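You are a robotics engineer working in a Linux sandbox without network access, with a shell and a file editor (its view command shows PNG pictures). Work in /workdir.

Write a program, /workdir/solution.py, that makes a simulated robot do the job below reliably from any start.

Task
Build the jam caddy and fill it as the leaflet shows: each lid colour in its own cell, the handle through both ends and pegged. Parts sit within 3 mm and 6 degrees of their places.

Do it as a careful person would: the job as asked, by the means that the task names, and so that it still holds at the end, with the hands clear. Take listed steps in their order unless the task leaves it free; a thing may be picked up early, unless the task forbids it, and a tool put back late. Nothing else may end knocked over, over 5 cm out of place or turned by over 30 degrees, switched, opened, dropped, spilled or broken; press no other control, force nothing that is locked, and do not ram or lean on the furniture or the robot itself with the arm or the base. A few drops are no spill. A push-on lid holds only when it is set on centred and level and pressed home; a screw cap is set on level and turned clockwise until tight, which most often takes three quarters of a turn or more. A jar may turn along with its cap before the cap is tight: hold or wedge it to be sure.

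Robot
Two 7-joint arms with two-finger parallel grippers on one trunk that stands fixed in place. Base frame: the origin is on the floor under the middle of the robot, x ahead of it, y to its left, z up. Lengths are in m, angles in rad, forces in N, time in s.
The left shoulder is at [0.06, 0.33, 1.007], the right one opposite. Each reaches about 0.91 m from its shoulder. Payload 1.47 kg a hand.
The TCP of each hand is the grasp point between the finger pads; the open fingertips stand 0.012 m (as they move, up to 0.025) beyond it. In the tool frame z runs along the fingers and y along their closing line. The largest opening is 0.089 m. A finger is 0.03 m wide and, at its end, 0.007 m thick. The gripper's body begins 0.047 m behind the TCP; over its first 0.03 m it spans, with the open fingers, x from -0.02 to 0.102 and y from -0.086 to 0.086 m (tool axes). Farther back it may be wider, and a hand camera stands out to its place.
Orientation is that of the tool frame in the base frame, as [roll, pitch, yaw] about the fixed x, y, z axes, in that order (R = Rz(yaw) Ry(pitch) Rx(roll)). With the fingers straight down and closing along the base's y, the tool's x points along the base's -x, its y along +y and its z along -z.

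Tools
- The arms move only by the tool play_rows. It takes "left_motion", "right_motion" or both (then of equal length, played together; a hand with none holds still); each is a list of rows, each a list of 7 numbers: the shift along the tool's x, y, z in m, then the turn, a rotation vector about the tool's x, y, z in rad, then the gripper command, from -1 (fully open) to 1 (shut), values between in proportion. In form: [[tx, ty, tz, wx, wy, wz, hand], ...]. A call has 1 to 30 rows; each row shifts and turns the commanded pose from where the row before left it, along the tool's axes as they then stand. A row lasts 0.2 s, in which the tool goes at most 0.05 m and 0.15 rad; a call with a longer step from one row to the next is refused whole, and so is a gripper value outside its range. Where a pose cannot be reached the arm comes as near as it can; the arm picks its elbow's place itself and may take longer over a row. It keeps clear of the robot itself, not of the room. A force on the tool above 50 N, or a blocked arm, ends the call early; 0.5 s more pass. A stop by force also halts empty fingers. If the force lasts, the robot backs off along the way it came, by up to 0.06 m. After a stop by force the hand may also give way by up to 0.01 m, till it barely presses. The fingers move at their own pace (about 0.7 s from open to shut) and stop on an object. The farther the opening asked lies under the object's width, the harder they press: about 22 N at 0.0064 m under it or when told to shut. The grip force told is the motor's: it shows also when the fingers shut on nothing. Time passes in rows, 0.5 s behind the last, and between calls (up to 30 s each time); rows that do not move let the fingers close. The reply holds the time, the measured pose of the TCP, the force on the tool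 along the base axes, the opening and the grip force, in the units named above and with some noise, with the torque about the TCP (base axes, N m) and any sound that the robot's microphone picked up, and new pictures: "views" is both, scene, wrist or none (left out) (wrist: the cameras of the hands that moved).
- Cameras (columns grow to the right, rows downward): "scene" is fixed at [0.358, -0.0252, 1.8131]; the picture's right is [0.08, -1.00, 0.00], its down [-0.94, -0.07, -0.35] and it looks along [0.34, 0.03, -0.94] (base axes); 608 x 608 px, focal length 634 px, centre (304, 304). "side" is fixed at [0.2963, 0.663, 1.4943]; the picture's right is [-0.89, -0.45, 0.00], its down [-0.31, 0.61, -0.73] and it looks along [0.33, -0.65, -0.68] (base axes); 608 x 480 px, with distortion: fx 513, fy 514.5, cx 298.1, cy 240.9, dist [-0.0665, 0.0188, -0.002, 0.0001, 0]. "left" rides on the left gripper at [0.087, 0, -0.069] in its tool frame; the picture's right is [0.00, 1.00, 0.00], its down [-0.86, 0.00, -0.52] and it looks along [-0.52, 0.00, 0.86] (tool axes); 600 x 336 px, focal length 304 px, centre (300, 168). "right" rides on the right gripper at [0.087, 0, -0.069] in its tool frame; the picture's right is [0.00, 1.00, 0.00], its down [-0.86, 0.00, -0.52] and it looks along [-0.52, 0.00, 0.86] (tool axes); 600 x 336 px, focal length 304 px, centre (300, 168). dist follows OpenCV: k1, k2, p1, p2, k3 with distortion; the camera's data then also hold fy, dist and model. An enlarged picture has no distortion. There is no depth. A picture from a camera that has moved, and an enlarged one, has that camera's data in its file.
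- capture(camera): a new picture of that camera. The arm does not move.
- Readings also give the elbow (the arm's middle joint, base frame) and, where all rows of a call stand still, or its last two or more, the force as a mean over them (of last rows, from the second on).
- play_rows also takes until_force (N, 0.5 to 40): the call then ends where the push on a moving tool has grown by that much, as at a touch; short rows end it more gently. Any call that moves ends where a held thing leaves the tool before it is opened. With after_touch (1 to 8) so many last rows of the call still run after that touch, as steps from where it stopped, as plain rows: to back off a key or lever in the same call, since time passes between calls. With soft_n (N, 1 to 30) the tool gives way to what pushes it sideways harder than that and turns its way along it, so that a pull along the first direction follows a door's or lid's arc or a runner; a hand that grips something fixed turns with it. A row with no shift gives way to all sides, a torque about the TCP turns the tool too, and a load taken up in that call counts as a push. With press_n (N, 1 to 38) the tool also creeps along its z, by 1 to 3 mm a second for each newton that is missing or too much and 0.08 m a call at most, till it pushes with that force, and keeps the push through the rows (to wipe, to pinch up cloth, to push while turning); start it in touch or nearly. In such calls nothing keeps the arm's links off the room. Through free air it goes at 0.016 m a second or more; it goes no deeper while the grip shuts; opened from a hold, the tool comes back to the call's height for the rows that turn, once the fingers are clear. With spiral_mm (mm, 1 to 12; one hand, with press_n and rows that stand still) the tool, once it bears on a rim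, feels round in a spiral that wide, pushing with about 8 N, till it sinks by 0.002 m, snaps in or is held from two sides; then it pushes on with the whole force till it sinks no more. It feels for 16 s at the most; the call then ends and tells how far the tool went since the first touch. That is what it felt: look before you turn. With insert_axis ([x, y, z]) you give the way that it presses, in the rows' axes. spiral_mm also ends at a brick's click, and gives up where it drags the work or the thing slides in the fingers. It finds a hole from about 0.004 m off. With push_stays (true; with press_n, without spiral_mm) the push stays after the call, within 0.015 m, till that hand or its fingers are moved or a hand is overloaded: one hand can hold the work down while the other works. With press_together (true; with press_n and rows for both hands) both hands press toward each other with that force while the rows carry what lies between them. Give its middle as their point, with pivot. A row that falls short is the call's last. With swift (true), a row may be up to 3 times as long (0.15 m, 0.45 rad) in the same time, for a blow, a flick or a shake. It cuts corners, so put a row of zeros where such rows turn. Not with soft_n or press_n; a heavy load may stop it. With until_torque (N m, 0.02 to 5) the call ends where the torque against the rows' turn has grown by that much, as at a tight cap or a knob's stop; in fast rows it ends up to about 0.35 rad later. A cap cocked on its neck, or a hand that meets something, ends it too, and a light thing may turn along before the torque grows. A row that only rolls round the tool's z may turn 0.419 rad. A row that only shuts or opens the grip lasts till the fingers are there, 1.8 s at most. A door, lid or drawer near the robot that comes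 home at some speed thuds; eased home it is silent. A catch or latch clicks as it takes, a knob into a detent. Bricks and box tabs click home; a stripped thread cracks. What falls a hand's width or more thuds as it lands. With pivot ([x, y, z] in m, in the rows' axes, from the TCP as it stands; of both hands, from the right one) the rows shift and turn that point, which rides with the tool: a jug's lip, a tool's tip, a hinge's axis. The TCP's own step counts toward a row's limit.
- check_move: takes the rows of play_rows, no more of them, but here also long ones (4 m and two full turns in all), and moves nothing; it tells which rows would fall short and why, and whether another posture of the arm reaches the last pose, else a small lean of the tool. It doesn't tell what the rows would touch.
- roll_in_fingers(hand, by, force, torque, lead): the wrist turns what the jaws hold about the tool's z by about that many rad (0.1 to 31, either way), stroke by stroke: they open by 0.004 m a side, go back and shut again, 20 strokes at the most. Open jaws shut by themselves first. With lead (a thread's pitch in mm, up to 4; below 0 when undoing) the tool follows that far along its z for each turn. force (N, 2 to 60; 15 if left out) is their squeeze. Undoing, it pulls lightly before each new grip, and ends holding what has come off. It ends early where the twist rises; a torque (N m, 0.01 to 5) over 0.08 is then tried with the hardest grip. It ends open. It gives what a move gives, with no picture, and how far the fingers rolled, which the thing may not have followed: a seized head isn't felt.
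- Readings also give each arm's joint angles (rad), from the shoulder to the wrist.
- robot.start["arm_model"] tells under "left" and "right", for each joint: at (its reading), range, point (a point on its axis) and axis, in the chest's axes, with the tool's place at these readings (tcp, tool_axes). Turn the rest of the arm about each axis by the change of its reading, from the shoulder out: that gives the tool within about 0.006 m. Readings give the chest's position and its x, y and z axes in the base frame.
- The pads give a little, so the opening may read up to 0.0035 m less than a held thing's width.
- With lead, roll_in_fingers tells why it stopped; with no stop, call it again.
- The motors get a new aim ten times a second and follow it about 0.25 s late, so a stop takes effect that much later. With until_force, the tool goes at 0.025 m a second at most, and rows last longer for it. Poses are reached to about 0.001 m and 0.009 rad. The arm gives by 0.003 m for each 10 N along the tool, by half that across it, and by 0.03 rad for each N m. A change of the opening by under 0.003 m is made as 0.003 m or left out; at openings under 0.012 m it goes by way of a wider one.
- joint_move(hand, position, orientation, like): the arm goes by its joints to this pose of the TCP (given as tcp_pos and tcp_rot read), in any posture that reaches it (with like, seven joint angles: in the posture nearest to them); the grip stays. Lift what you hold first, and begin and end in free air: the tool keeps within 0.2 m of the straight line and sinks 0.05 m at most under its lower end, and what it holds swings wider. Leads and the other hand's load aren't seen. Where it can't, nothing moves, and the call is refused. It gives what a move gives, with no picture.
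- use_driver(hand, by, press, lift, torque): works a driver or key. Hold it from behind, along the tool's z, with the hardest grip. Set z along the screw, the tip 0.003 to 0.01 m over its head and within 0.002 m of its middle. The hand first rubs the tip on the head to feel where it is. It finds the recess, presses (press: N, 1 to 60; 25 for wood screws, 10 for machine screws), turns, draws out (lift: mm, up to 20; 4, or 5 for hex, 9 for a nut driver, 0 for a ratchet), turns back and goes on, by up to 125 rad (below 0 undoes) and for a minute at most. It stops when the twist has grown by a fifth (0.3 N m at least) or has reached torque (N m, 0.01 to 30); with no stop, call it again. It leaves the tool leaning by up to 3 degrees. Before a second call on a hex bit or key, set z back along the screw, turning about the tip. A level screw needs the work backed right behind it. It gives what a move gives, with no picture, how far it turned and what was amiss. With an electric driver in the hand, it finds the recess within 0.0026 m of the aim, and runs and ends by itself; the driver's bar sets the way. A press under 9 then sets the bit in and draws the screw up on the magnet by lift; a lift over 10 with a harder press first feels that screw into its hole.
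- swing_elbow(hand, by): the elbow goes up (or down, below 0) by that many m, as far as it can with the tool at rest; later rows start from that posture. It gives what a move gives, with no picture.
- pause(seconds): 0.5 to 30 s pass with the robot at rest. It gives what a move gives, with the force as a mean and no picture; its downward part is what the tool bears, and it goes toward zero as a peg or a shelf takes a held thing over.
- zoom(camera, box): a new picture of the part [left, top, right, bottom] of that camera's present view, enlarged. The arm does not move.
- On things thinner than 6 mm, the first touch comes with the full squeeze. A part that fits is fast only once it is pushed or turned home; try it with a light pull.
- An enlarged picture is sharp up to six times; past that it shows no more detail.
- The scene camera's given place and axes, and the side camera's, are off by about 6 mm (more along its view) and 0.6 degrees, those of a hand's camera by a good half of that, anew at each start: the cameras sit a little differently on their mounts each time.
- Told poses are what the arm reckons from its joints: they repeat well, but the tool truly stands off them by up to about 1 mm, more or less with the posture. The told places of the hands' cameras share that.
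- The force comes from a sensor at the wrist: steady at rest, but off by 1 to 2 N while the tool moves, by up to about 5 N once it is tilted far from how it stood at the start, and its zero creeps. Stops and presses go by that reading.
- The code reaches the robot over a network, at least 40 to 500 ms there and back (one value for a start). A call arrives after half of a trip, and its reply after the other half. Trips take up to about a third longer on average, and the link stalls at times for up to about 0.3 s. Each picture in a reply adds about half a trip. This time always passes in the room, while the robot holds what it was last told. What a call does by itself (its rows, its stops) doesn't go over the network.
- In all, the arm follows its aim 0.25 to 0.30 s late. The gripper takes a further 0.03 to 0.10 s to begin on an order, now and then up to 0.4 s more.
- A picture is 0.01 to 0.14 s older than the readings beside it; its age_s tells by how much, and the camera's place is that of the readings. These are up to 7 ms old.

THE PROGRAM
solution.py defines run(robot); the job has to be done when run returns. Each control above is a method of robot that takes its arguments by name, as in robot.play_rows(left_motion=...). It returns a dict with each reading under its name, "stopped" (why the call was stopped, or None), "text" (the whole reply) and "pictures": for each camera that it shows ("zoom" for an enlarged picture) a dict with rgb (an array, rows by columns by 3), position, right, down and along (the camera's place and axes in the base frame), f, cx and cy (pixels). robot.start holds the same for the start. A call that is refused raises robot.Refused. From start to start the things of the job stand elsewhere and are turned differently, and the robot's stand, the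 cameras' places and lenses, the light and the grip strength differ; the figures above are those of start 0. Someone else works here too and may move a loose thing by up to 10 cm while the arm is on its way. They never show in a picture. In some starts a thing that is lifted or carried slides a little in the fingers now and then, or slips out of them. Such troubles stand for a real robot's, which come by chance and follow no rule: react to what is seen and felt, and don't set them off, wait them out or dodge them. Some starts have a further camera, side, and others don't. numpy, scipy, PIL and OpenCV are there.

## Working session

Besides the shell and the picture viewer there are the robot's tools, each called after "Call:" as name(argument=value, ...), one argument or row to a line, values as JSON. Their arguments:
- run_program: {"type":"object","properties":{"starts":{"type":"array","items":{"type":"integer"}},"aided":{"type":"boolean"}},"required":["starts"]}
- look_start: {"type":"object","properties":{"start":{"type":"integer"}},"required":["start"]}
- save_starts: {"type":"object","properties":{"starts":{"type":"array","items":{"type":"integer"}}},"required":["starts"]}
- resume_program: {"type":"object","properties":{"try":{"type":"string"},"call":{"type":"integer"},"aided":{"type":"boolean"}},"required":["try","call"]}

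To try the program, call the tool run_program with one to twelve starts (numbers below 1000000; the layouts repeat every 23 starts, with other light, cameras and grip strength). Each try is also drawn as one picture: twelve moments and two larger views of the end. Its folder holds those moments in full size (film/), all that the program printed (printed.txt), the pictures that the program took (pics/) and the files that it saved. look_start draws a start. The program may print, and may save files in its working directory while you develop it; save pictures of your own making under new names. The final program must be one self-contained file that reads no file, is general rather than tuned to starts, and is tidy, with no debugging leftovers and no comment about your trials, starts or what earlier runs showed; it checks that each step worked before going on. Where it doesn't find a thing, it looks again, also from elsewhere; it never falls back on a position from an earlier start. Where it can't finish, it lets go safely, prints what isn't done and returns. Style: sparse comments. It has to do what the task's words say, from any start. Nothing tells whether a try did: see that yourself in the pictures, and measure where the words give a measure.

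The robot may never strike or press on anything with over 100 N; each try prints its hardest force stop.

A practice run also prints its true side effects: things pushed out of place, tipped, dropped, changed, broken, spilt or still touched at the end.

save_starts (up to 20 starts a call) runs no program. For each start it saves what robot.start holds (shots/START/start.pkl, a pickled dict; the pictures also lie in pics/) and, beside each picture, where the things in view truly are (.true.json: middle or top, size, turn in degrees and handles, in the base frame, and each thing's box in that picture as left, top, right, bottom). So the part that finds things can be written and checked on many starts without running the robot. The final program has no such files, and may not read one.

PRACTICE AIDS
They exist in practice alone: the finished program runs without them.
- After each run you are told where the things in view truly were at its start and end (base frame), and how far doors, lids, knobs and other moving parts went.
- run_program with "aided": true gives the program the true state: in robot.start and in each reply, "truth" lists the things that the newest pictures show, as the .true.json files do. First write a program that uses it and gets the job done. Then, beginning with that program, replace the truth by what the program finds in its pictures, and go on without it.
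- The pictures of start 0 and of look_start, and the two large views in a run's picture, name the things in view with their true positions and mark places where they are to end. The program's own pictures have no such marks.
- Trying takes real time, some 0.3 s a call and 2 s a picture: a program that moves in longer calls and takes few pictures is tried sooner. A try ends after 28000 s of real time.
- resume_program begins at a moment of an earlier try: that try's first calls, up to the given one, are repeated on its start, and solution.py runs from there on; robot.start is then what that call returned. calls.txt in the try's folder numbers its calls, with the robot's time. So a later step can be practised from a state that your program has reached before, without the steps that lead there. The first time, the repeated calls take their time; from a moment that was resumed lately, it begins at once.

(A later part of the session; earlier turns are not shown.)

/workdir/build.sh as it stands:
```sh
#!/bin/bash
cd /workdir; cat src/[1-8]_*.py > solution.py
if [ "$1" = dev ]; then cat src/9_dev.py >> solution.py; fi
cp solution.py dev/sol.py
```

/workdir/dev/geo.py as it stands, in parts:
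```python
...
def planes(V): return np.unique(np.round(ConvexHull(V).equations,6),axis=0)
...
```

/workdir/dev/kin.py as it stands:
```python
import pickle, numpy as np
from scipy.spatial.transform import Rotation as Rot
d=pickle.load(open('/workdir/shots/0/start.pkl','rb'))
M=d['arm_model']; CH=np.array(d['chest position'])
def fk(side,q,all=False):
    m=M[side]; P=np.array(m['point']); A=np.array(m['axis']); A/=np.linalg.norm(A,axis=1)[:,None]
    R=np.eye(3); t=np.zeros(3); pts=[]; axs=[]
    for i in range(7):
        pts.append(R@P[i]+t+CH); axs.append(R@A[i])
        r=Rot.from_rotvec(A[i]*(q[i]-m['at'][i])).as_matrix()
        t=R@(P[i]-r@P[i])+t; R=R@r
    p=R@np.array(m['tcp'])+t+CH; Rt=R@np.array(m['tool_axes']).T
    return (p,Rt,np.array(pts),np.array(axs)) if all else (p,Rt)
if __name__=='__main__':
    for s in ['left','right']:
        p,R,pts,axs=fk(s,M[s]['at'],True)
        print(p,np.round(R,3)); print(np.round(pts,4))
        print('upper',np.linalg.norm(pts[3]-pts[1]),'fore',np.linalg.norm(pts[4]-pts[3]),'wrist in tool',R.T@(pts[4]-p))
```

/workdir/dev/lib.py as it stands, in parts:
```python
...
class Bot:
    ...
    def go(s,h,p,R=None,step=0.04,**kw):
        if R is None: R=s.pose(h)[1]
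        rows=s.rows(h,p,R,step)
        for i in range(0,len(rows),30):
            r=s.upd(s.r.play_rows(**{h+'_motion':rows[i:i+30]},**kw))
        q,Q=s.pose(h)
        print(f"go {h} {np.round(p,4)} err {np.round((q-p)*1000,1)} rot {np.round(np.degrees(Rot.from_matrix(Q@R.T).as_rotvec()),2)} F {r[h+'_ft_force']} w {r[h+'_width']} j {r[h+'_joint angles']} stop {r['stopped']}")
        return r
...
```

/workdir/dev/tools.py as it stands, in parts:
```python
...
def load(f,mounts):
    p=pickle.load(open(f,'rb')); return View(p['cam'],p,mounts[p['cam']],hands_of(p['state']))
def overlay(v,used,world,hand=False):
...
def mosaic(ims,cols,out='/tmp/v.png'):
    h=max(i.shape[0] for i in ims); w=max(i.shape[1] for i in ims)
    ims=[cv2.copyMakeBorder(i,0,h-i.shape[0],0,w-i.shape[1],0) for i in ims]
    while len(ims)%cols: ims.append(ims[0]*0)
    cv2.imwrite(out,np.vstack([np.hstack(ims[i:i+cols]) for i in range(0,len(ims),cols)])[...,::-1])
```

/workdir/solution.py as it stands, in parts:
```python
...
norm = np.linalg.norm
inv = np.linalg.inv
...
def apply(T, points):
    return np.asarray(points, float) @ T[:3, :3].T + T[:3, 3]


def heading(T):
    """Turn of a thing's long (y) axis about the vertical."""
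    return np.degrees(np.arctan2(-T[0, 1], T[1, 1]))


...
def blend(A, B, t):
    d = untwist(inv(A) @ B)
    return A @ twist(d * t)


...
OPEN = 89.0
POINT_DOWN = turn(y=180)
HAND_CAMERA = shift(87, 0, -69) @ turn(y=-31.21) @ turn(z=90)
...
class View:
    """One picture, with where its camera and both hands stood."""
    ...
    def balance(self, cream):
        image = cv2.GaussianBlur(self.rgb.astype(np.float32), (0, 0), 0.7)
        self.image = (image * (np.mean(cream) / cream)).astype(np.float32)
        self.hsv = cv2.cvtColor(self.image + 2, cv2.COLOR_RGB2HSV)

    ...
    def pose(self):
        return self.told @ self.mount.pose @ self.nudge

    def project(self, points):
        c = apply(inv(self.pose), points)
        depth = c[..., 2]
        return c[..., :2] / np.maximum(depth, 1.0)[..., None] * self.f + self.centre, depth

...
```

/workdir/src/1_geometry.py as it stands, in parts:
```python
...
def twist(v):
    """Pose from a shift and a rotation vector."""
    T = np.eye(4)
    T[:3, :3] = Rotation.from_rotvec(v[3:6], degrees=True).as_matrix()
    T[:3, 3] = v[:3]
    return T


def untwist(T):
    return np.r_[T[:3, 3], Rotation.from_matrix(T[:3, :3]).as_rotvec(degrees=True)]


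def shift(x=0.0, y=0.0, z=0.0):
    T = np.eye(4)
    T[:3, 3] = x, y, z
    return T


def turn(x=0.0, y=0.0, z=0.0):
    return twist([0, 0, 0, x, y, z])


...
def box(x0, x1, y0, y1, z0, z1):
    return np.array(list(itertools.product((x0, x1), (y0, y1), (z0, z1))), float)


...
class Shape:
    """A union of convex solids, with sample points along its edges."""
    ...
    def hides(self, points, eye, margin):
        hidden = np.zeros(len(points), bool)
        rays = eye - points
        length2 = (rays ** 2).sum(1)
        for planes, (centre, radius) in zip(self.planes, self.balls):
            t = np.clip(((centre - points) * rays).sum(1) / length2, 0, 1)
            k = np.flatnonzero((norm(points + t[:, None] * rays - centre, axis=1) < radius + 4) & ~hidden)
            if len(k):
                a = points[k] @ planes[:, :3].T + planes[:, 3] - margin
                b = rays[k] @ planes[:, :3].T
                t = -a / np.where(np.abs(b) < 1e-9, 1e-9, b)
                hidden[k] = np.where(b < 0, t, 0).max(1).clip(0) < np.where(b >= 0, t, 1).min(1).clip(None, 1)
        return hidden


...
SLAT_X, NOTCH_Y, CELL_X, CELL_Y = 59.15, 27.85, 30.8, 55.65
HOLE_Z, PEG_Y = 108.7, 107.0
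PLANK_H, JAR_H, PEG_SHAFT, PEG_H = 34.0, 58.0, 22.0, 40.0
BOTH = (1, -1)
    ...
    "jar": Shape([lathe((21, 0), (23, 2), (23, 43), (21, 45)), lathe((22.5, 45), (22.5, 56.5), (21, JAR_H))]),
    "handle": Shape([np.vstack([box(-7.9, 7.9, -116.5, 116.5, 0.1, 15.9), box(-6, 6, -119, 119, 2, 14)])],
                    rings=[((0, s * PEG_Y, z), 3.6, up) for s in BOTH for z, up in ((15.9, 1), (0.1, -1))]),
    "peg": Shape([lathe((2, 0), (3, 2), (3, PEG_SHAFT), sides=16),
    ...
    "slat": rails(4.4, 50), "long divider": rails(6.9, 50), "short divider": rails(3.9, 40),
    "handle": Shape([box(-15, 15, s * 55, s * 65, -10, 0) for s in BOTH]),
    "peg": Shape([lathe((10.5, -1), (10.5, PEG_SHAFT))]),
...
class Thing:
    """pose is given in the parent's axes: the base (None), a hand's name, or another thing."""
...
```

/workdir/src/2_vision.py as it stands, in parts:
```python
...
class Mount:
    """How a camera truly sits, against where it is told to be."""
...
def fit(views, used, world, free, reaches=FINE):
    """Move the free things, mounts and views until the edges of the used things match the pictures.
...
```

```bash
cd /workdir && python - <<'E'
p='src/1_geometry.py'; s=open(p).read()
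s=s.replace("""        for planes, (centre, radius) in zip(self.planes, self.balls):
            t = np.clip(""","""        for planes, (centre, radius) in zip(self.planes, self.balls):
            if (planes[:, :3] @ eye + planes[:, 3]).max() < 8:
                continue
            t = np.clip(""")
open(p,'w').write(s)
E
./build.sh && cd dev && time python t1.py
```

```text
[628.5   5.  731.    0.    0.   -1. ] 0.8533865638332219 0.07705020904541016
dict_values([(np.float64(0.9515824279641002), 7817)]) 1.0008137226104736
[626.93   0.46 731.21  -0.    -0.    -0.87] [-3.08 -0.13 -2.27  0.15 -0.08 -0.36]
dict_values([(np.float64(0.9528079282680509), 7822)])
[626.83   0.48 731.16  -0.    -0.    -0.8 ] [-3.17 -0.23 -2.24  0.14 -0.06 -0.41]
[[ 0.12 -0.1   0.07  0.02  0.01  0.01]
 [-0.06 -0.13 -0.04  0.03 -0.01 -0.01]
 [-0.26  0.02  0.08  0.    0.03  0.01]
 [-0.02  0.16  0.15  0.01  0.01  0.01]
 [ 0.11  0.02 -0.14  0.02  0.01  0.02]
 [ 0.16  0.07  0.02 -0.02 -0.01 -0.01]
 [-0.09 -0.17 -0.26 -0.04 -0.   -0.02]
 [ 0.    0.09 -0.09 -0.01 -0.02 -0.01]
 [ 0.03  0.03  0.21 -0.   -0.02 -0.01]]
dict_values([(np.float64(0.6213592233009708), 515), (np.float64(0.5565749235474006), 327), (np.float64(0.7331189710610932), 622), (np.float64(0.5342465753424658), 365), (np.float64(0.6247288503253796), 461), (np.float64(0.6053215077605322), 451), (np.float64(0.3885656970912738), 1468), (np.float64(0.605927552140505), 560)])
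dict_values([(np.float64(0.8988326848249028), 514), (np.float64(0.8765432098765432), 324), (np.float64(0.9423076923076923), 624), (np.float64(0.8664850136239782), 367), (np.float64(0.8956521739130435), 460), (np.float64(0.8830022075055187), 453), (np.float64(0.4810756972111554), 1478), (np.float64(0.9041394335511983), 564)])
[-3.66 -0.25  4.13  0.23  0.06 -0.3 ] [ 763.43 -290.72  741.      0.     -0.     -0.77]
dict_values([(np.float64(0.9841269841269841), 126), (np.float64(0.8640776699029126), 122)]) [673.38 160.63 732.    -0.    -0.     0.  ] [673.43 160.69 732.     0.     0.     0.  ]
real	0m4.554s
user	0m6.020s
sys	0m0.136s
```

View /tmp/v.png

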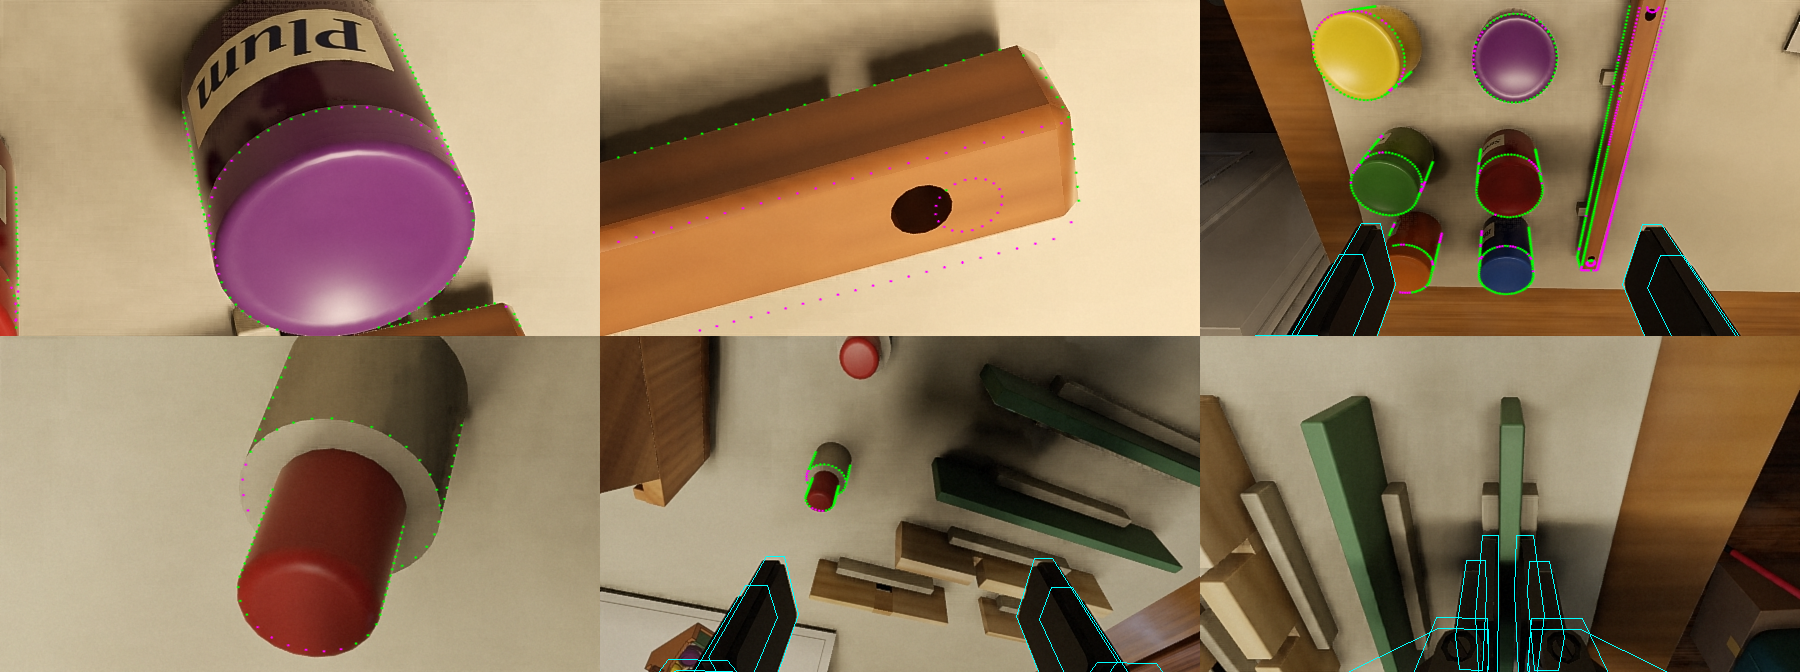

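```bash
cd /workdir/dev && cat > t2.py <<'E'
from tools import *
from scipy.optimize import minimize
M={c:Mount() for c in ('left','right','scene','side')}
M['right'].pose=twist([-3.66,-0.25,4.13,0.23,0.06,-0.3])
R=[load(f'../runs/006_start0/r{i}.pkl',M) for i in range(7)]
J=[Thing('jar',shift(x,y,731),c) for x,y,c in [(683,-294,'red'),(597,-378,'orange'),(684,-209,'purple'),(598,-293,'green'),(682,-379,'blue'),(599,-208,'yellow')]]
F=Thing('frame',shift(624.9,1.3,731)@turn(z=-1.22))
def hs(w,c,e,py,r,L=119):
    def ring(y,k): return [(s*a,y,8+t*b) for s in (1,-1) for t in (1,-1) for a,b in ((w-k,w-c-k*.6),(w-c-k*.6,w-k))]
    return Shape([np.array(ring(L-e,0)+ring(e-L,0)+ring(L,e)+ring(-L,e))],rings=[((0,s*py,z),r,up) for s in BOTH for z,up in ((8+w,1),(8-w,-1))])
H=Thing('handle',shift(763.4,-290.7,741)@turn(z=-.8),shape=hs(8,2.3,2.3,102,3.3)); W=J+[H,F]
print(fit(R,J+[F],W,{M['right']:[3,3,3,.4,.4,.4],**{j:[1,1,0,0,0,0] for j in J},**{v:[.4,.4,.4,.05,.05,.05] for v in R}}).values())
print(untwist(M['right'].pose))
for w in (7.8,8,8.2):
  for c in (1.5,2,2.5,3):
    H.shape=hs(w,c,2.3,102,3.3); print(w,c,fit(R,[H],W,{H:[1,1,.3,0,0,.3]}).values(),untwist(H.pose))
H.shape=hs(8,2.3,2.3,102,3.3); fit(R,[H],W,{H:[1,1,.3,0,0,.3]})
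mosaic([overlay(R[i],[H],W) for i in range(7)],3)
E
python t2.py
```

```text
dict_values([(np.float64(0.883495145631068), 515), (np.float64(0.8588957055214724), 326), (np.float64(0.9248), 625), (np.float64(0.8746594005449592), 367), (np.float64(0.8804347826086957), 460), (np.float64(0.8837719298245614), 456), (np.float64(0.8990228013029316), 566)])
[-3.85 -0.56  4.54  0.15  0.1  -0.35]
7.8 1.5 dict_values([(np.float64(0.9663334344175966), 1109)]) [ 762.85 -290.65  740.18   -0.     -0.     -0.73]
7.8 2 dict_values([(np.float64(0.9631421090024971), 1113)]) [ 762.83 -290.64  740.36    0.      0.     -0.72]
7.8 2.5 dict_values([(np.float64(0.7136150234741784), 1105)]) [ 762.91 -290.47  740.74    0.      0.     -0.8 ]
7.8 3 dict_values([(np.float64(0.6185446009389671), 1105)]) [ 762.98 -290.22  741.17    0.      0.     -0.82]
8 1.5 dict_values([(np.float64(0.9328344829501115), 1113)]) [ 762.98 -290.67  739.92    0.     -0.     -0.82]
8 2 dict_values([(np.float64(0.9541093960222583), 1109)]) [ 763.03 -290.67  739.96    0.     -0.     -0.72]
8 2.5 dict_values([(np.float64(0.9551579925650557), 1116)]) [ 762.96 -290.65  740.22    0.     -0.     -0.72]
8 3 dict_values([(np.float64(0.7115563839701771), 1113)]) [ 762.94 -290.39  740.72    0.     -0.     -0.8 ]
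8.2 1.5 dict_values([(np.float64(0.5567956209168763), 1106)]) [ 762.46 -290.69  739.76    0.     -0.     -0.77]
8.2 2 dict_values([(np.float64(0.9019206864927123), 1104)]) [ 763.35 -290.68  739.57    0.     -0.     -0.76]
8.2 2.5 dict_values([(np.float64(0.9215962441314554), 1105)]) [ 763.18 -290.69  739.79    0.     -0.     -0.7 ]
8.2 3 dict_values([(np.float64(0.9053171641791045), 1112)]) [ 763.09 -290.63  740.05    0.     -0.     -0.69]
```

View /tmp/v.png

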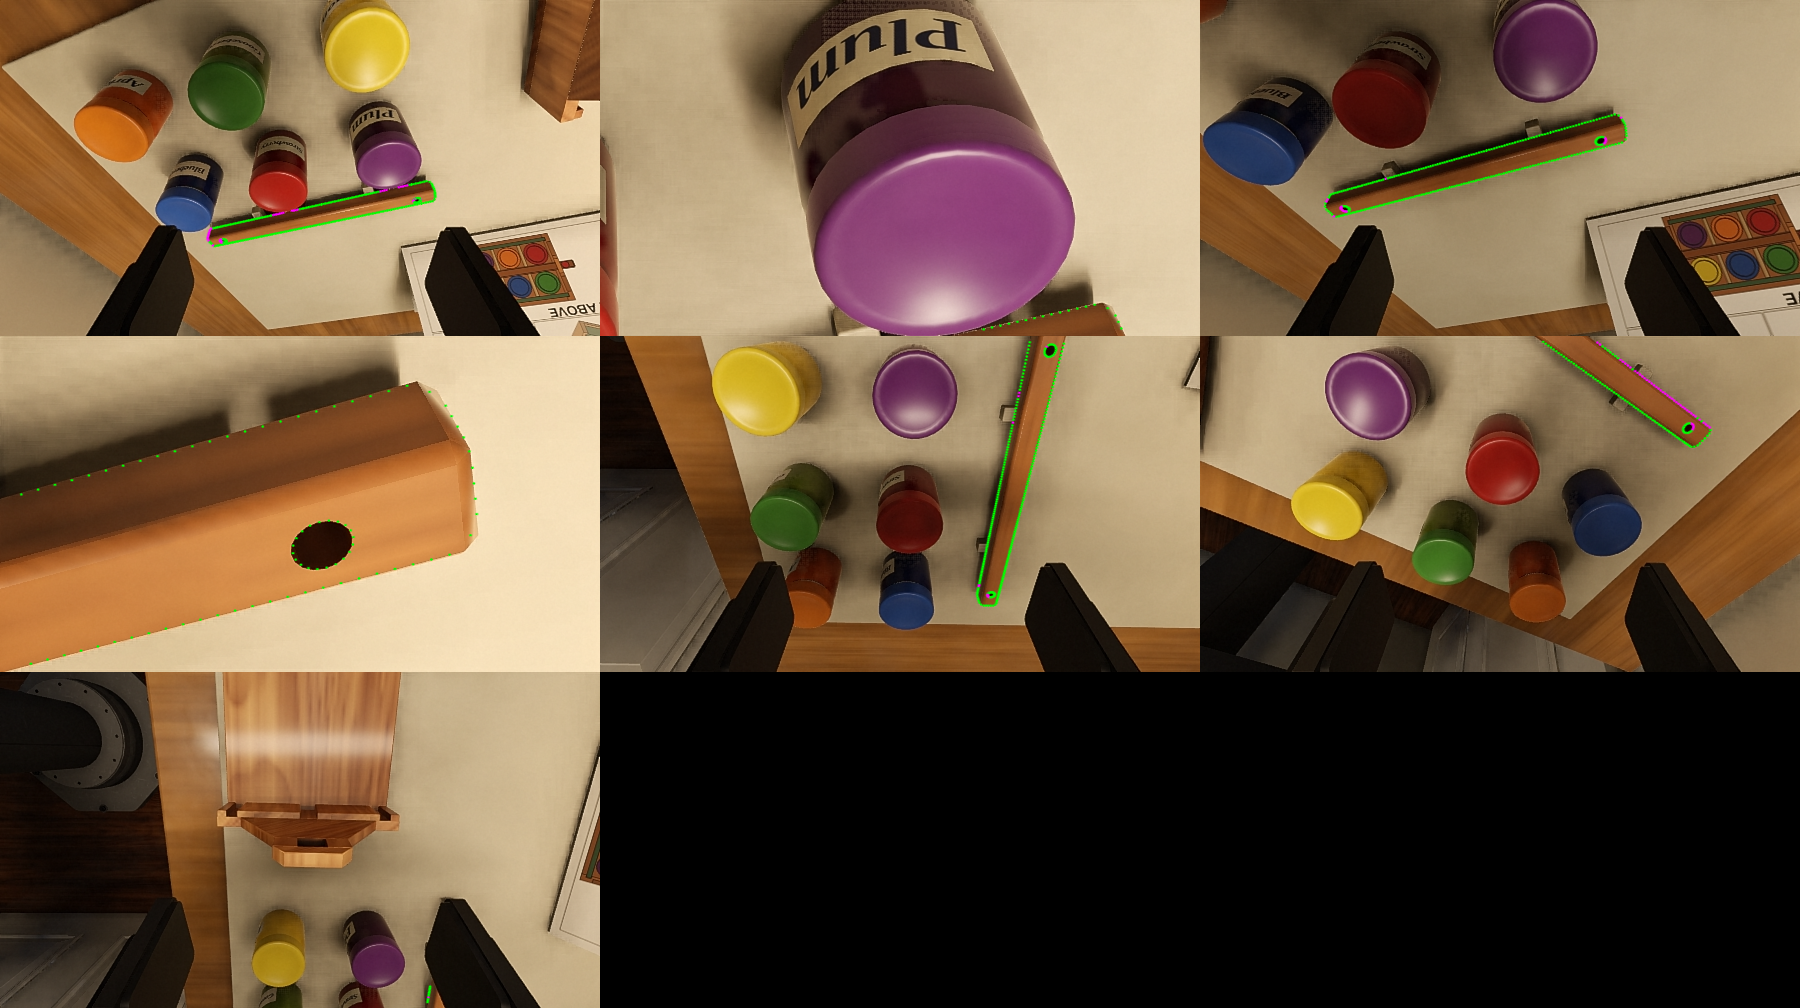

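```bash
cd /workdir && python - <<'E'
p='src/1_geometry.py'; s=open(p).read()
s=s.replace("HOLE_Z, PEG_Y = 108.7, 107.0","HOLE_Z, PEG_Y = 108.7, 102.0")
s=s.replace("""    "handle": Shape([np.vstack([box(-7.9, 7.9, -116.5, 116.5, 0.1, 15.9), box(-6, 6, -119, 119, 2, 14)])],
                    rings=[((0, s * PEG_Y, z), 3.6, up) for s in BOTH for z, up in ((15.9, 1), (0.1, -1))]),""",
"""    "handle": Shape([np.vstack([box(-8, 8, -116.7, 116.7, 2.1, 13.9), box(-5.9, 5.9, -116.7, 116.7, 0, 16),
                                box(-5.7, 5.7, -119, 119, 3.5, 12.5), box(-4.5, 4.5, -119, 119, 2.3, 13.7)])],
                    rings=[((0, s * PEG_Y, z), 3.3, up) for s in BOTH for z, up in ((16, 1), (0, -1))]),""")
s=s.replace("Shape([box(-15, 15, s * 55, s * 65, -10, 0) for s in BOTH])","Shape([box(-15, 15, s * 66, s * 77, -10, 0) for s in BOTH])")
open(p,'w').write(s)
E
./build.sh; cd dev; python - <<'E'
from kin import *
np.set_printoptions(precision=3,suppress=True,linewidth=150)
for s in M: print(s,{k:np.array(v) for k,v in M[s].items() if k in('range','at')})
p,R,pts,axs=fk('left',np.zeros(7),True); print(pts,axs,p)
import glob
for i in list(range(20)):
    d=pickle.load(open(f'../shots/{i}/start.pkl','rb')); print(i,d['left_joint angles'],d['right_joint angles'],np.array(d['right_elbow']),np.array(d['pictures']['scene']['position']),round(d['pictures']['scene']['f']))
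E
```

```text
left {'at': array([ 0.868, -0.27 , -0.196,  2.042, -0.054,  1.365, -2.451]), 'range': array([[-3.054,  3.054],
       [-2.025,  2.059],
       [-3.054,  3.054],
       [-0.052,  3.159],
       [-3.054,  3.054],
       [-1.658,  3.107],
       [-3.054,  3.054]])}
right {'at': array([ 1.157, -0.526, -0.639,  2.058, -0.304,  1.523, -2.539]), 'range': array([[-3.054,  3.054],
       [-2.025,  2.059],
       [-3.054,  3.054],
       [-0.052,  3.159],
       [-3.054,  3.054],
       [-1.658,  3.107],
       [-3.054,  3.054]])}
[[ 0.06   0.33   1.007]
 [ 0.06   0.33   1.007]
 [ 0.06   0.33   1.3  ]
 [ 0.113  0.33   1.3  ]
 [ 0.035  0.33   1.642]
 [ 0.035  0.33   1.642]
 [-0.041  0.33   1.739]] [[ 0.  0. -1.]
 [ 0.  1.  0.]
 [-0.  0. -1.]
 [ 0.  1. -0.]
 [-0. -0. -1.]
 [ 0.  1. -0.]
 [ 0. -0. -1.]] [-0.041  0.33   1.889]
0 [0.869, -0.271, -0.195, 2.042, -0.054, 1.365, -2.45] [1.157, -0.525, -0.639, 2.058, -0.304, 1.522, -2.539] [ 0.044 -0.444  1.282] [ 0.358 -0.025  1.813] 634
1 [0.7, -0.161, -0.218, 2.114, -0.037, 1.185, -2.642] [0.93, -0.606, -0.527, 2.229, -0.29, 1.454, -2.625] [ 0.004 -0.45   1.274] [0.285 0.248 2.126] 810
2 [0.698, -0.239, -0.241, 2.03, -0.058, 1.346, -2.665] [-1.227, 0.417, 1.637, 1.943, -0.44, 1.258, -2.581] [ 0.148 -0.421  1.276] [0.405 0.281 1.802] 627
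3 [0.696, -0.211, -0.021, 1.923, -0.003, 1.431, -2.466] [-1.059, -0.429, 0.794, 2.039, 0.309, 1.421, 2.784] [ 0.049 -0.234  1.289] [ 0.362 -0.089  1.817] 628
4 [0.653, -0.202, 0.026, 1.958, 0.007, 1.382, -2.464] [0.942, -0.592, -0.515, 2.135, -0.278, 1.536, -2.627] [ 0.007 -0.447  1.276] [ 0.362 -0.035  1.822] 643
5 [0.763, -0.304, -0.12, 1.997, -0.037, 1.447, -2.491] [1.147, -0.518, -0.635, 2.073, -0.3, 1.501, -2.541] [ 0.043 -0.442  1.282] [ 0.244 -0.236  2.142] 835
6 [0.49, -0.059, 0.054, 1.916, 0.003, 1.286, -2.597] [1.436, -0.487, -0.82, 1.997, -0.351, 1.496, -2.436] [ 0.084 -0.44   1.283] [0.412 0.276 1.788] 622
7 [0.571, -0.169, 0.119, 1.93, 0.021, 1.379, -2.457] [-0.976, -0.463, 0.787, 2.162, 0.332, 1.332, 2.817] [ 0.036 -0.228  1.286] [ 0.365 -0.118  1.818] 622
8 [0.422, 0.056, 0.206, 1.861, -0.012, 1.223, -2.51] [-1.138, -0.702, 0.787, 2.149, 0.476, 1.534, 2.641] [ 0.026 -0.168  1.255] [ 0.412 -0.091  1.839] 657
9 [0.503, -0.01, 0.073, 1.927, 0.0, 1.227, -2.566] [0.89, -0.48, -0.684, 2.143, -0.3, 1.389, -2.813] [ 0.023 -0.428  1.286] [ 0.577 -0.163  1.849] 644
10 [1.042, -0.182, -0.511, 1.972, -0.089, 1.33, -2.585] [0.922, -0.634, -0.527, 2.248, -0.304, 1.466, -2.627] [-0.002 -0.455  1.27 ] [0.259 0.005 2.146] 819
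11 [0.66, -0.239, -0.003, 1.951, 0.0, 1.429, -2.485] [1.168, -0.443, -0.846, 2.136, -0.339, 1.325, -2.684] [ 0.059 -0.432  1.287] [0.28  0.21  2.146] 767
12 [-0.553, -0.265, -0.023, 1.986, -0.005, 1.419, 2.567] [-1.187, -0.506, 0.925, 2.065, 0.403, 1.412, 2.747] [ 0.056 -0.208  1.279] [ 0.373 -0.124  1.882] 658
13 [0.117, 0.176, -0.74, 1.768, 0.124, 1.244, 2.484] [0.976, -0.506, -0.737, 2.206, -0.34, 1.339, -2.754] [ 0.028 -0.439  1.282] [0.395 0.014 1.917] 673
14 [0.478, -0.105, 0.037, 1.899, 0.003, 1.346, -2.627] [-1.138, -0.702, 0.782, 2.142, 0.471, 1.543, 2.639] [ 0.026 -0.169  1.255] [ 0.432 -0.177  1.816] 666
15 [-0.593, 0.138, -0.054, 1.775, 0.009, 1.234, 2.494] [-1.14, 0.562, 1.529, 1.772, -0.572, 1.377, -2.639] [ 0.174 -0.452  1.254] [0.221 0.073 1.857] 654
16 [0.475, -0.124, 0.028, 1.944, 0.003, 1.321, -2.641] [1.105, -0.473, -0.637, 2.192, -0.283, 1.351, -2.555] [ 0.045 -0.43   1.287] [0.396 0.133 1.821] 557
17 [0.613, -0.147, 0.096, 1.918, 0.014, 1.367, -2.436] [-1.051, -0.754, 0.682, 2.119, 0.449, 1.646, 2.662] [ 0.004 -0.165  1.249] [ 0.388 -0.298  1.798] 741
18 [0.92, -0.145, -0.393, 1.96, -0.059, 1.314, -2.599] [1.014, -0.469, -0.365, 2.096, -0.162, 1.489, -2.442] [ 0.029 -0.415  1.291] [ 0.429 -0.132  1.82 ] 702
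19 [0.48, -0.106, 0.037, 1.911, 0.003, 1.335, -2.628] [1.456, -0.456, -0.84, 1.984, -0.335, 1.477, -2.438] [ 0.087 -0.431  1.286] [ 0.422 -0.003  1.83 ] 632
```

```bash
cd /workdir && cat > src/3_arm.py <<'E'
# ---------------------------------------------------------------- the robot

ARM_LENGTH, WRIST_BACK, WRIST_SIDE = 649.0, 247.0, 76.0


class Trouble(Exception):
    """A step that could not be finished."""


def tool(yaw, lean=0.0):
    """Fingers down. At yaw 90 the camera is on the right, at 180 on the far side; leaning raises it."""
    return turn(z=yaw) @ POINT_DOWN @ turn(y=lean)


def raised(T, height):
    return shift(z=height) @ T


def steps_between(A, B, stride):
    """Poses from A to B; the hand turns by way of yaw 180, where the wrist has room."""
    a, b = heading(A) % 360, heading(B) % 360
    RA, RB = turn(z=-a) @ shift(*-A[:3, 3]) @ A, turn(z=-b) @ shift(*-B[:3, 3]) @ B
    angle = abs(b - a) + norm(untwist(inv(RA) @ RB)[3:])
    count = max(1, int(np.ceil(max(norm(B[:3, 3] - A[:3, 3]) / stride, angle / 7.5))))
    return [shift(*(A[:3, 3] + t * (B[:3, 3] - A[:3, 3]))) @ turn(z=a + t * (b - a)) @ blend(RA, RB, t)
            for t in np.arange(1, count + 1) / count]


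class Hand:
    def __init__(self, rig, side, start):
        self.rig, self.side, self.sign = rig, side, 1 if side == "left" else -1
        self.shoulder = (np.array(start["chest position"]) + start["arm_model"][side]["point"][1]) * 1000
        self.command, self.load = -1.0, None
        self.read(start)
        self.aim = self.pose

    def read(self, reply):
        if f"{self.side}_tcp_pos" in reply:
            self.pose = shift(*np.array(reply[f"{self.side}_tcp_pos"]) * 1000)
            self.pose[:3, :3] = Rotation.from_euler("xyz", reply[f"{self.side}_tcp_rot"]).as_matrix()
            self.opening = reply[f"{self.side}_width"] * 1000
            self.force = np.array(reply[f"{self.side}_ft_force"])
            self.joints = np.array(reply[f"{self.side}_joint angles"])
            self.elbow = np.array(reply[f"{self.side}_elbow"]) * 1000

    def spare_reach(self, T):
        wrist = apply(T, (0, 0, -WRIST_BACK)) - self.shoulder
        along = wrist @ T[:3, 2]
        return ARM_LENGTH - np.hypot(along, np.sqrt(wrist @ wrist - along ** 2) - WRIST_SIDE)

    def bearing(self, T):
        x, y, _ = apply(T, (0, 0, -WRIST_BACK)) - self.shoulder
        return np.degrees(np.arctan2(y, x))

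    def wrist_turn(self, T):
        return heading(T) % 360 - 180 - self.bearing(T)

    def within_reach(self, T):
        while self.spare_reach(T) < 15:
            back = self.shoulder[:2] - T[:2, 3]
            T = shift(*(5 * back / norm(back))) @ T
        return T

    def move(self, *poses, stride=40.0, guard=None):
        """Go through the poses, stopping at a push of guard newtons. Tells whether the hand got there."""
        path = [self.aim]
        for T in poses:
            path += steps_between(path[-1], T, stride)
        rows = []
        for A, B in zip(path, path[1:]):
            step = untwist(inv(A) @ B)
            rows.append([*map(float, step[:3] / 1000), *map(float, np.radians(step[3:])), self.command])
        options = {"until_force": guard} if guard else {}
        stopped = None
        for i in range(0, len(rows), 30):
            stopped = self.rig.call("play_rows", **{f"{self.side}_motion": rows[i:i + 30]}, **options)["stopped"]
            if stopped:
                break
        miss = untwist(inv(path[-1]) @ self.pose)
        arrived = not stopped and norm(miss[:3]) < 3 and norm(miss[3:]) < 1.5
        self.aim = blend(path[-1], self.pose, 0.5) if arrived else self.pose
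        return arrived

    def grip(self, opening):
        self.command = float(np.clip(1 - 2 * opening / OPEN, -1, 1))
        self.rig.call("play_rows", **{f"{self.side}_motion": [[0, 0, 0, 0, 0, 0, self.command]]})

    def repose(self, T):
        """Go to T by the joints, ending with the elbow on top."""
        turns = np.radians([-self.bearing(T), self.wrist_turn(T)]) * self.sign
        try:
            self.rig.call("joint_move", hand=self.side, position=(T[:3, 3] / 1000).tolist(),
                          orientation=Rotation.from_matrix(T[:3, :3]).as_euler("xyz").tolist(),
                          like=[float(turns[0]), 0.0, 0.0, 1.8, 0.0, 1.3, float(turns[1])])
        except self.rig.robot.Refused:
            return False
        self.aim = self.pose
        return norm(self.pose[:3, 3] - T[:3, 3]) < 10


class Rig:
    def __init__(self, robot):
        self.robot = robot
        self.hands = {side: Hand(self, side, robot.start) for side in ("left", "right")}
        self.mounts = {camera: Mount() for camera in ("scene", "left", "right")}
        self.creams = {}
        self.lenses = {camera: self.view(camera, robot.start["pictures"][camera]) for camera in self.mounts}

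    def call(self, name, **arguments):
        reply = getattr(self.robot, name)(**arguments)
        for hand in self.hands.values():
            hand.read(reply)
        return reply

    def view(self, camera, picture):
        view = View(camera, picture, self.mounts[camera], {s: (h.pose, h.opening) for s, h in self.hands.items()})
        cream = view.cream((560, 830), (-430, 430))
        self.creams[camera] = self.creams.get(camera) if cream is None else cream
        if self.creams[camera] is not None:
            view.balance(self.creams[camera])
        return view

    def look(self, camera, points=None, most=4.0):
        """A new picture, enlarged onto the points if any are given."""
        lens = self.lenses[camera]
        if points is not None:
            if camera in self.hands:
                lens.told = self.hands[camera].pose @ HAND_CAMERA
            uv = lens.project(points)[0].clip(0, lens.size)
            low, high = uv.min(0), uv.max(0)
            size = lens.size * np.clip(((high - low + 16) / lens.size).max(), 1 / most, 1)
            if size[0] < 0.9 * lens.size[0]:
                corner = ((low + high - size) / 2).clip(0, lens.size - size)
                frame = [int(round(v)) for v in (*corner, *(corner + size))]
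                return self.view(camera, self.call("zoom", camera=camera, box=frame)["pictures"]["zoom"])
        return self.view(camera, self.call("capture", camera=camera)["pictures"][camera])


E
cat > dev/park.py <<'E'

def run(robot):
    import pickle
    rig = Rig(robot)
    for h in rig.hands.values():
        ok = h.repose(shift(370, 230 * h.sign, 930) @ tool(180 - 90 * h.sign))
        print(h.side, ok, h.joints, h.elbow)
    out = {}
    def keep(name, r, cam):
        out[name] = dict(r["pictures"][cam], cam="scene", hands={s: (h.pose, h.opening) for s, h in rig.hands.items()})
    keep("all", robot.capture(camera="scene"), "scene")
    L = rig.lenses["scene"]
    for name, pts in dict(left=box(520, 860, 0, 540, 731, 770), right=box(520, 860, -540, 0, 731, 770), leaf=box(830, 1050, -300, 200, 731, 900)).items():
        uv = L.project(pts)[0].clip(0, 608); lo, hi = uv.min(0), uv.max(0); s = (hi - lo).max(); c = ((lo + hi - s) / 2).clip(0, 608 - s)
        keep(name, robot.zoom(camera="scene", box=[int(v) for v in (*c, *(c + s))]), "zoom")
    pickle.dump(out, open("park.pkl", "wb"))
E
./build.sh; cat dev/park.py >> solution.py
```

```text
(no output)
```

Call:
run_program(
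  starts=[1,5,8,9,12,17],
)

```text
start 1: the program ran to its end; ended at 6 s after 6 calls; force stops 0; side effects: none; picture: runs/009_start1/film.png
truly, at the start (base frame, m): caddy frame middle [0.743, 0.02, 0.795], turned -87.0 degrees; side slat middle [0.576, 0.311, 0.748], turned -87.0 degrees; side slat middle [0.631, 0.314, 0.748], turned -87.0 degrees; long divider middle [0.689, 0.317, 0.748], turned -87.0 degrees; short divider middle [0.743, 0.391, 0.748], turned -87.0 degrees; short divider middle [0.752, 0.246, 0.748], turned -87.0 degrees; strawberry jam jar middle [0.7, -0.278, 0.76], turned -112.0 degrees; apricot jam jar middle [0.62, -0.368, 0.76], turned -95.0 degrees; plum jam jar middle [0.695, -0.193, 0.76], turned -78.0 degrees; gooseberry jam jar middle [0.615, -0.283, 0.76], turned -111.0 degrees; blueberry jam jar middle [0.705, -0.363, 0.76], turned -94.0 degrees; lemon jam jar middle [0.61, -0.198, 0.76], turned -77.0 degrees; handle bar middle [0.779, -0.268, 0.749], turned -87.0 degrees; peg middle [0.589, 0.171, 0.752], turned -87.0 degrees; peg middle [0.659, 0.175, 0.752], turned -87.0 degrees
truly, at the end (base frame, m): caddy frame middle [0.743, 0.02, 0.795], turned -87.0 degrees; side slat middle [0.576, 0.311, 0.748], turned -87.0 degrees; side slat middle [0.631, 0.314, 0.748], turned -87.0 degrees; long divider middle [0.689, 0.317, 0.748], turned -87.0 degrees; short divider middle [0.743, 0.391, 0.748], turned -87.0 degrees; short divider middle [0.752, 0.246, 0.748], turned -87.0 degrees; strawberry jam jar middle [0.7, -0.278, 0.76], turned -112.0 degrees; apricot jam jar middle [0.62, -0.368, 0.76], turned -95.0 degrees; plum jam jar middle [0.695, -0.193, 0.76], turned -78.0 degrees; gooseberry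 jam jar middle [0.615, -0.283, 0.76], turned -111.0 degrees; blueberry jam jar middle [0.705, -0.363, 0.76], turned -94.0 degrees; lemon jam jar middle [0.61, -0.198, 0.76], turned -77.0 degrees; handle bar middle [0.779, -0.268, 0.749], turned -87.0 degrees; peg middle [0.589, 0.171, 0.752], turned -87.0 degrees; peg middle [0.659, 0.175, 0.752], turned -87.0 degrees
left True [ 0.976 -0.557 -0.611  2.573 -0.353  1.066 -0.956] [  19.   444.9 1278.9]
right True [ 1.011 -0.571 -0.644  2.571 -0.377  1.075 -0.935] [  20.9 -450.9 1276.1]

start 5: the program ran to its end; ended at 8 s after 6 calls; force stops 0; side effects: none; picture: runs/009_start5/film.png
truly, at the start (base frame, m): caddy frame middle [0.724, -0.043, 0.795], turned -93.0 degrees; side slat middle [0.588, 0.264, 0.748], turned -93.0 degrees; side slat middle [0.643, 0.261, 0.748], turned -93.0 degrees; long divider middle [0.7, 0.259, 0.748], turned -93.0 degrees; short divider middle [0.763, 0.326, 0.748], turned -93.0 degrees; short divider middle [0.756, 0.181, 0.748], turned -93.0 degrees; strawberry jam jar middle [0.65, -0.335, 0.76], turned -118.0 degrees; apricot jam jar middle [0.561, -0.416, 0.76], turned -101.0 degrees; plum jam jar middle [0.654, -0.25, 0.76], turned -84.0 degrees; gooseberry jam jar middle [0.565, -0.331, 0.76], turned -117.0 degrees; blueberry jam jar middle [0.646, -0.419, 0.76], turned -100.0 degrees; lemon jam jar middle [0.569, -0.246, 0.76], turned -83.0 degrees; handle bar middle [0.73, -0.333, 0.749], turned -93.0 degrees; peg middle [0.586, 0.124, 0.752], turned -93.0 degrees; peg middle [0.656, 0.121, 0.752], turned -93.0 degrees
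truly, at the end (base frame, m): caddy frame middle [0.724, -0.043, 0.795], turned -93.0 degrees; side slat middle [0.588, 0.264, 0.748], turned -93.0 degrees; side slat middle [0.643, 0.261, 0.748], turned -93.0 degrees; long divider middle [0.7, 0.259, 0.748], turned -93.0 degrees; short divider middle [0.763, 0.326, 0.748], turned -93.0 degrees; short divider middle [0.756, 0.181, 0.748], turned -93.0 degrees; strawberry jam jar middle [0.65, -0.335, 0.76], turned -118.0 degrees; apricot jam jar middle [0.561, -0.416, 0.76], turned -101.0 degrees; plum jam jar middle [0.654, -0.25, 0.76], turned -84.0 degrees; gooseberry jam jar middle [0.565, -0.331, 0.76], turned -117.0 degrees; blueberry jam jar middle [0.646, -0.419, 0.76], turned -100.0 degrees; lemon jam jar middle [0.569, -0.246, 0.76], turned -83.0 degrees; handle bar middle [0.73, -0.333, 0.749], turned -93.0 degrees; peg middle [0.586, 0.124, 0.752], turned -93.0 degrees; peg middle [0.656, 0.121, 0.752], turned -93.0 degrees
left True [ 0.983 -0.557 -0.618  2.571 -0.358  1.07  -0.953] [  20.2  444.9 1278. ]
right True [ 0.983 -0.555 -0.616  2.571 -0.358  1.07  -0.948] [  19.9 -444.9 1279.1]

start 8: the program ran to its end; ended at 9 s after 6 calls; force stops 0; side effects: none; picture: runs/009_start8/film.png
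truly, at the start (base frame, m): caddy frame middle [0.732, -0.077, 0.795], turned -93.0 degrees; side slat middle [0.601, 0.231, 0.748], turned -93.0 degrees; side slat middle [0.656, 0.228, 0.748], turned -93.0 degrees; long divider middle [0.714, 0.224, 0.748], turned -93.0 degrees; short divider middle [0.777, 0.291, 0.748], turned -93.0 degrees; short divider middle [0.768, 0.146, 0.748], turned -93.0 degrees; strawberry jam jar middle [0.655, -0.368, 0.76], turned -118.0 degrees; apricot jam jar middle [0.564, -0.448, 0.76], turned -101.0 degrees; plum jam jar middle [0.66, -0.283, 0.76], turned -84.0 degrees; gooseberry jam jar middle [0.57, -0.363, 0.76], turned -117.0 degrees; blueberry jam jar middle [0.649, -0.453, 0.76], turned -100.0 degrees; lemon jam jar middle [0.575, -0.278, 0.76], turned -83.0 degrees; handle bar middle [0.735, -0.368, 0.749], turned -93.0 degrees; peg middle [0.597, 0.091, 0.752], turned -93.0 degrees; peg middle [0.667, 0.087, 0.752], turned -93.0 degrees; cream work board middle [0.792, -0.081, 0.738], turned -93.0 degrees
truly, at the end (base frame, m): caddy frame middle [0.732, -0.077, 0.795], turned -93.0 degrees; side slat middle [0.601, 0.231, 0.748], turned -93.0 degrees; side slat middle [0.656, 0.228, 0.748], turned -93.0 degrees; long divider middle [0.714, 0.224, 0.748], turned -93.0 degrees; short divider middle [0.777, 0.291, 0.748], turned -93.0 degrees; short divider middle [0.768, 0.146, 0.748], turned -93.0 degrees; strawberry jam jar middle [0.655, -0.368, 0.76], turned -118.0 degrees; apricot jam jar middle [0.564, -0.448, 0.76], turned -101.0 degrees; plum jam jar middle [0.66, -0.283, 0.76], turned -84.0 degrees; gooseberry jam jar middle [0.57, -0.363, 0.76], turned -117.0 degrees; blueberry jam jar middle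 [0.649, -0.453, 0.76], turned -100.0 degrees; lemon jam jar middle [0.575, -0.278, 0.76], turned -83.0 degrees; handle bar middle [0.735, -0.368, 0.749], turned -93.0 degrees; peg middle [0.597, 0.091, 0.752], turned -93.0 degrees; peg middle [0.667, 0.087, 0.752], turned -93.0 degrees
left True [ 0.969 -0.553 -0.606  2.573 -0.349  1.066 -0.956] [  17.9  443.9 1278.8]
right True [ 0.974 -0.555 -0.611  2.573 -0.354  1.066 -0.956] [  19.1 -443.9 1279.2]

start 9: the program ran to its end; ended at 8 s after 6 calls; force stops 0; side effects: none; picture: runs/009_start9/film.png
truly, at the start (base frame, m): caddy frame middle [0.743, -0.07, 0.795], turned -93.0 degrees; side slat middle [0.607, 0.236, 0.748], turned -93.0 degrees; side slat middle [0.662, 0.234, 0.748], turned -93.0 degrees; long divider middle [0.72, 0.231, 0.748], turned -93.0 degrees; short divider middle [0.782, 0.299, 0.748], turned -93.0 degrees; short divider middle [0.776, 0.154, 0.748], turned -93.0 degrees; strawberry jam jar middle [0.67, -0.362, 0.76], turned -118.0 degrees; apricot jam jar middle [0.582, -0.443, 0.76], turned -101.0 degrees; plum jam jar middle [0.674, -0.277, 0.76], turned -84.0 degrees; gooseberry jam jar middle [0.585, -0.358, 0.76], turned -117.0 degrees; blueberry jam jar middle [0.667, -0.447, 0.76], turned -100.0 degrees; lemon jam jar middle [0.589, -0.273, 0.76], turned -83.0 degrees; handle bar middle [0.75, -0.361, 0.749], turned -93.0 degrees; peg middle [0.606, 0.096, 0.752], turned -93.0 degrees; peg middle [0.676, 0.093, 0.752], turned -93.0 degrees
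truly, at the end (base frame, m): caddy frame middle [0.743, -0.07, 0.795], turned -93.0 degrees; side slat middle [0.607, 0.236, 0.748], turned -93.0 degrees; side slat middle [0.662, 0.234, 0.748], turned -93.0 degrees; long divider middle [0.72, 0.231, 0.748], turned -93.0 degrees; short divider middle [0.782, 0.299, 0.748], turned -93.0 degrees; short divider middle [0.776, 0.154, 0.748], turned -93.0 degrees; strawberry jam jar middle [0.67, -0.362, 0.76], turned -118.0 degrees; apricot jam jar middle [0.582, -0.443, 0.76], turned -101.0 degrees; plum jam jar middle [0.674, -0.277, 0.76], turned -84.0 degrees; gooseberry jam jar middle [0.585, -0.358, 0.76], turned -117.0 degrees; blueberry jam jar middle [0.667, -0.447, 0.76], turned -100.0 degrees; lemon jam jar middle [0.589, -0.273, 0.76], turned -83.0 degrees; handle bar middle [0.75, -0.361, 0.749], turned -93.0 degrees; peg middle [0.606, 0.096, 0.752], turned -93.0 degrees; peg middle [0.676, 0.093, 0.752], turned -93.0 degrees
left True [ 0.97  -0.559 -0.606  2.578 -0.356  1.063 -0.955] [  17.   445.3 1277.9]
right True [ 1.007 -0.571 -0.641  2.574 -0.377  1.073 -0.935] [  20.8 -451.  1276.1]

start 12: the program ran to its end; ended at 13 s after 6 calls; force stops 0; side effects: none; picture: runs/009_start12/film.png
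truly, at the start (base frame, m): caddy frame middle [0.734, -0.024, 0.795], turned -91.0 degrees; side slat middle [0.591, 0.279, 0.748], turned -91.0 degrees; side slat middle [0.646, 0.278, 0.748], turned -91.0 degrees; long divider middle [0.704, 0.277, 0.748], turned -91.0 degrees; short divider middle [0.764, 0.346, 0.748], turned -91.0 degrees; short divider middle [0.761, 0.201, 0.748], turned -91.0 degrees; strawberry jam jar middle [0.668, -0.317, 0.76], turned -116.0 degrees; apricot jam jar middle [0.581, -0.401, 0.76], turned -99.0 degrees; plum jam jar middle [0.67, -0.232, 0.76], turned -82.0 degrees; gooseberry jam jar middle [0.583, -0.316, 0.76], turned -115.0 degrees; blueberry jam jar middle [0.666, -0.402, 0.76], turned -98.0 degrees; lemon jam jar middle [0.585, -0.231, 0.76], turned -81.0 degrees; handle bar middle [0.748, -0.314, 0.749], turned -91.0 degrees; peg middle [0.593, 0.139, 0.752], turned -91.0 degrees; peg middle [0.663, 0.138, 0.752], turned -91.0 degrees
truly, at the end (base frame, m): caddy frame middle [0.734, -0.024, 0.795], turned -91.0 degrees; side slat middle [0.591, 0.279, 0.748], turned -91.0 degrees; side slat middle [0.646, 0.278, 0.748], turned -91.0 degrees; long divider middle [0.704, 0.277, 0.748], turned -91.0 degrees; short divider middle [0.764, 0.346, 0.748], turned -91.0 degrees; short divider middle [0.761, 0.201, 0.748], turned -91.0 degrees; strawberry jam jar middle [0.668, -0.317, 0.76], turned -116.0 degrees; apricot jam jar middle [0.581, -0.401, 0.76], turned -99.0 degrees; plum jam jar middle [0.67, -0.232, 0.76], turned -82.0 degrees; gooseberry jam jar middle [0.583, -0.316, 0.76], turned -115.0 degrees; blueberry jam jar middle [0.666, -0.402, 0.76], turned -98.0 degrees; lemon jam jar middle [0.585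, -0.231, 0.76], turned -81.0 degrees; handle bar middle [0.748, -0.314, 0.749], turned -91.0 degrees; peg middle [0.593, 0.139, 0.752], turned -91.0 degrees; peg middle [0.663, 0.138, 0.752], turned -91.0 degrees
left True [ 0.962 -0.552 -0.599  2.576 -0.347  1.061 -0.962] [  17.2  443.  1279. ]
right True [ 0.976 -0.559 -0.609  2.574 -0.358  1.068 -0.953] [  18.  -445.  1278.1]

start 17: the program ran to its end; ended at 8 s after 6 calls; force stops 0; side effects: none; picture: runs/009_start17/film.png
truly, at the start (base frame, m): caddy frame middle [0.713, -0.066, 0.795], turned -91.0 degrees; side slat middle [0.567, 0.236, 0.748], turned -91.0 degrees; side slat middle [0.622, 0.236, 0.748], turned -91.0 degrees; long divider middle [0.68, 0.235, 0.748], turned -91.0 degrees; short divider middle [0.741, 0.304, 0.748], turned -91.0 degrees; short divider middle [0.738, 0.159, 0.748], turned -91.0 degrees; strawberry jam jar middle [0.648, -0.36, 0.76], turned -116.0 degrees; apricot jam jar middle [0.562, -0.444, 0.76], turned -99.0 degrees; plum jam jar middle [0.649, -0.275, 0.76], turned -82.0 degrees; gooseberry jam jar middle [0.563, -0.359, 0.76], turned -115.0 degrees; blueberry jam jar middle [0.647, -0.445, 0.76], turned -98.0 degrees; lemon jam jar middle [0.564, -0.274, 0.76], turned -81.0 degrees; handle bar middle [0.728, -0.356, 0.749], turned -91.0 degrees; peg middle [0.57, 0.096, 0.752], turned -91.0 degrees; peg middle [0.64, 0.095, 0.752], turned -91.0 degrees
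truly, at the end (base frame, m): caddy frame middle [0.713, -0.066, 0.795], turned -91.0 degrees; side slat middle [0.567, 0.236, 0.748], turned -91.0 degrees; side slat middle [0.622, 0.236, 0.748], turned -91.0 degrees; long divider middle [0.68, 0.235, 0.748], turned -91.0 degrees; short divider middle [0.741, 0.304, 0.748], turned -91.0 degrees; short divider middle [0.738, 0.159, 0.748], turned -91.0 degrees; strawberry jam jar middle [0.648, -0.36, 0.76], turned -116.0 degrees; apricot jam jar middle [0.562, -0.444, 0.76], turned -99.0 degrees; plum jam jar middle [0.649, -0.275, 0.76], turned -82.0 degrees; gooseberry jam jar middle [0.563, -0.359, 0.76], turned -115.0 degrees; blueberry jam jar middle [0.647, -0.445, 0.76], turned -98.0 degrees; lemon jam jar middle [0.564, -0.274, 0.76], turned -81.0 degrees; handle bar middle [0.728, -0.356, 0.749], turned -91.0 degrees; peg middle [0.57, 0.096, 0.752], turned -91.0 degrees; peg middle [0.64, 0.095, 0.752], turned -91.0 degrees
left True [ 0.963 -0.553 -0.6    2.574 -0.349  1.065 -0.96 ] [  18.   443.1 1278.9]
right True [ 0.958 -0.55  -0.599  2.574 -0.344  1.061 -0.969] [  17.1 -441.9 1278.9]
```

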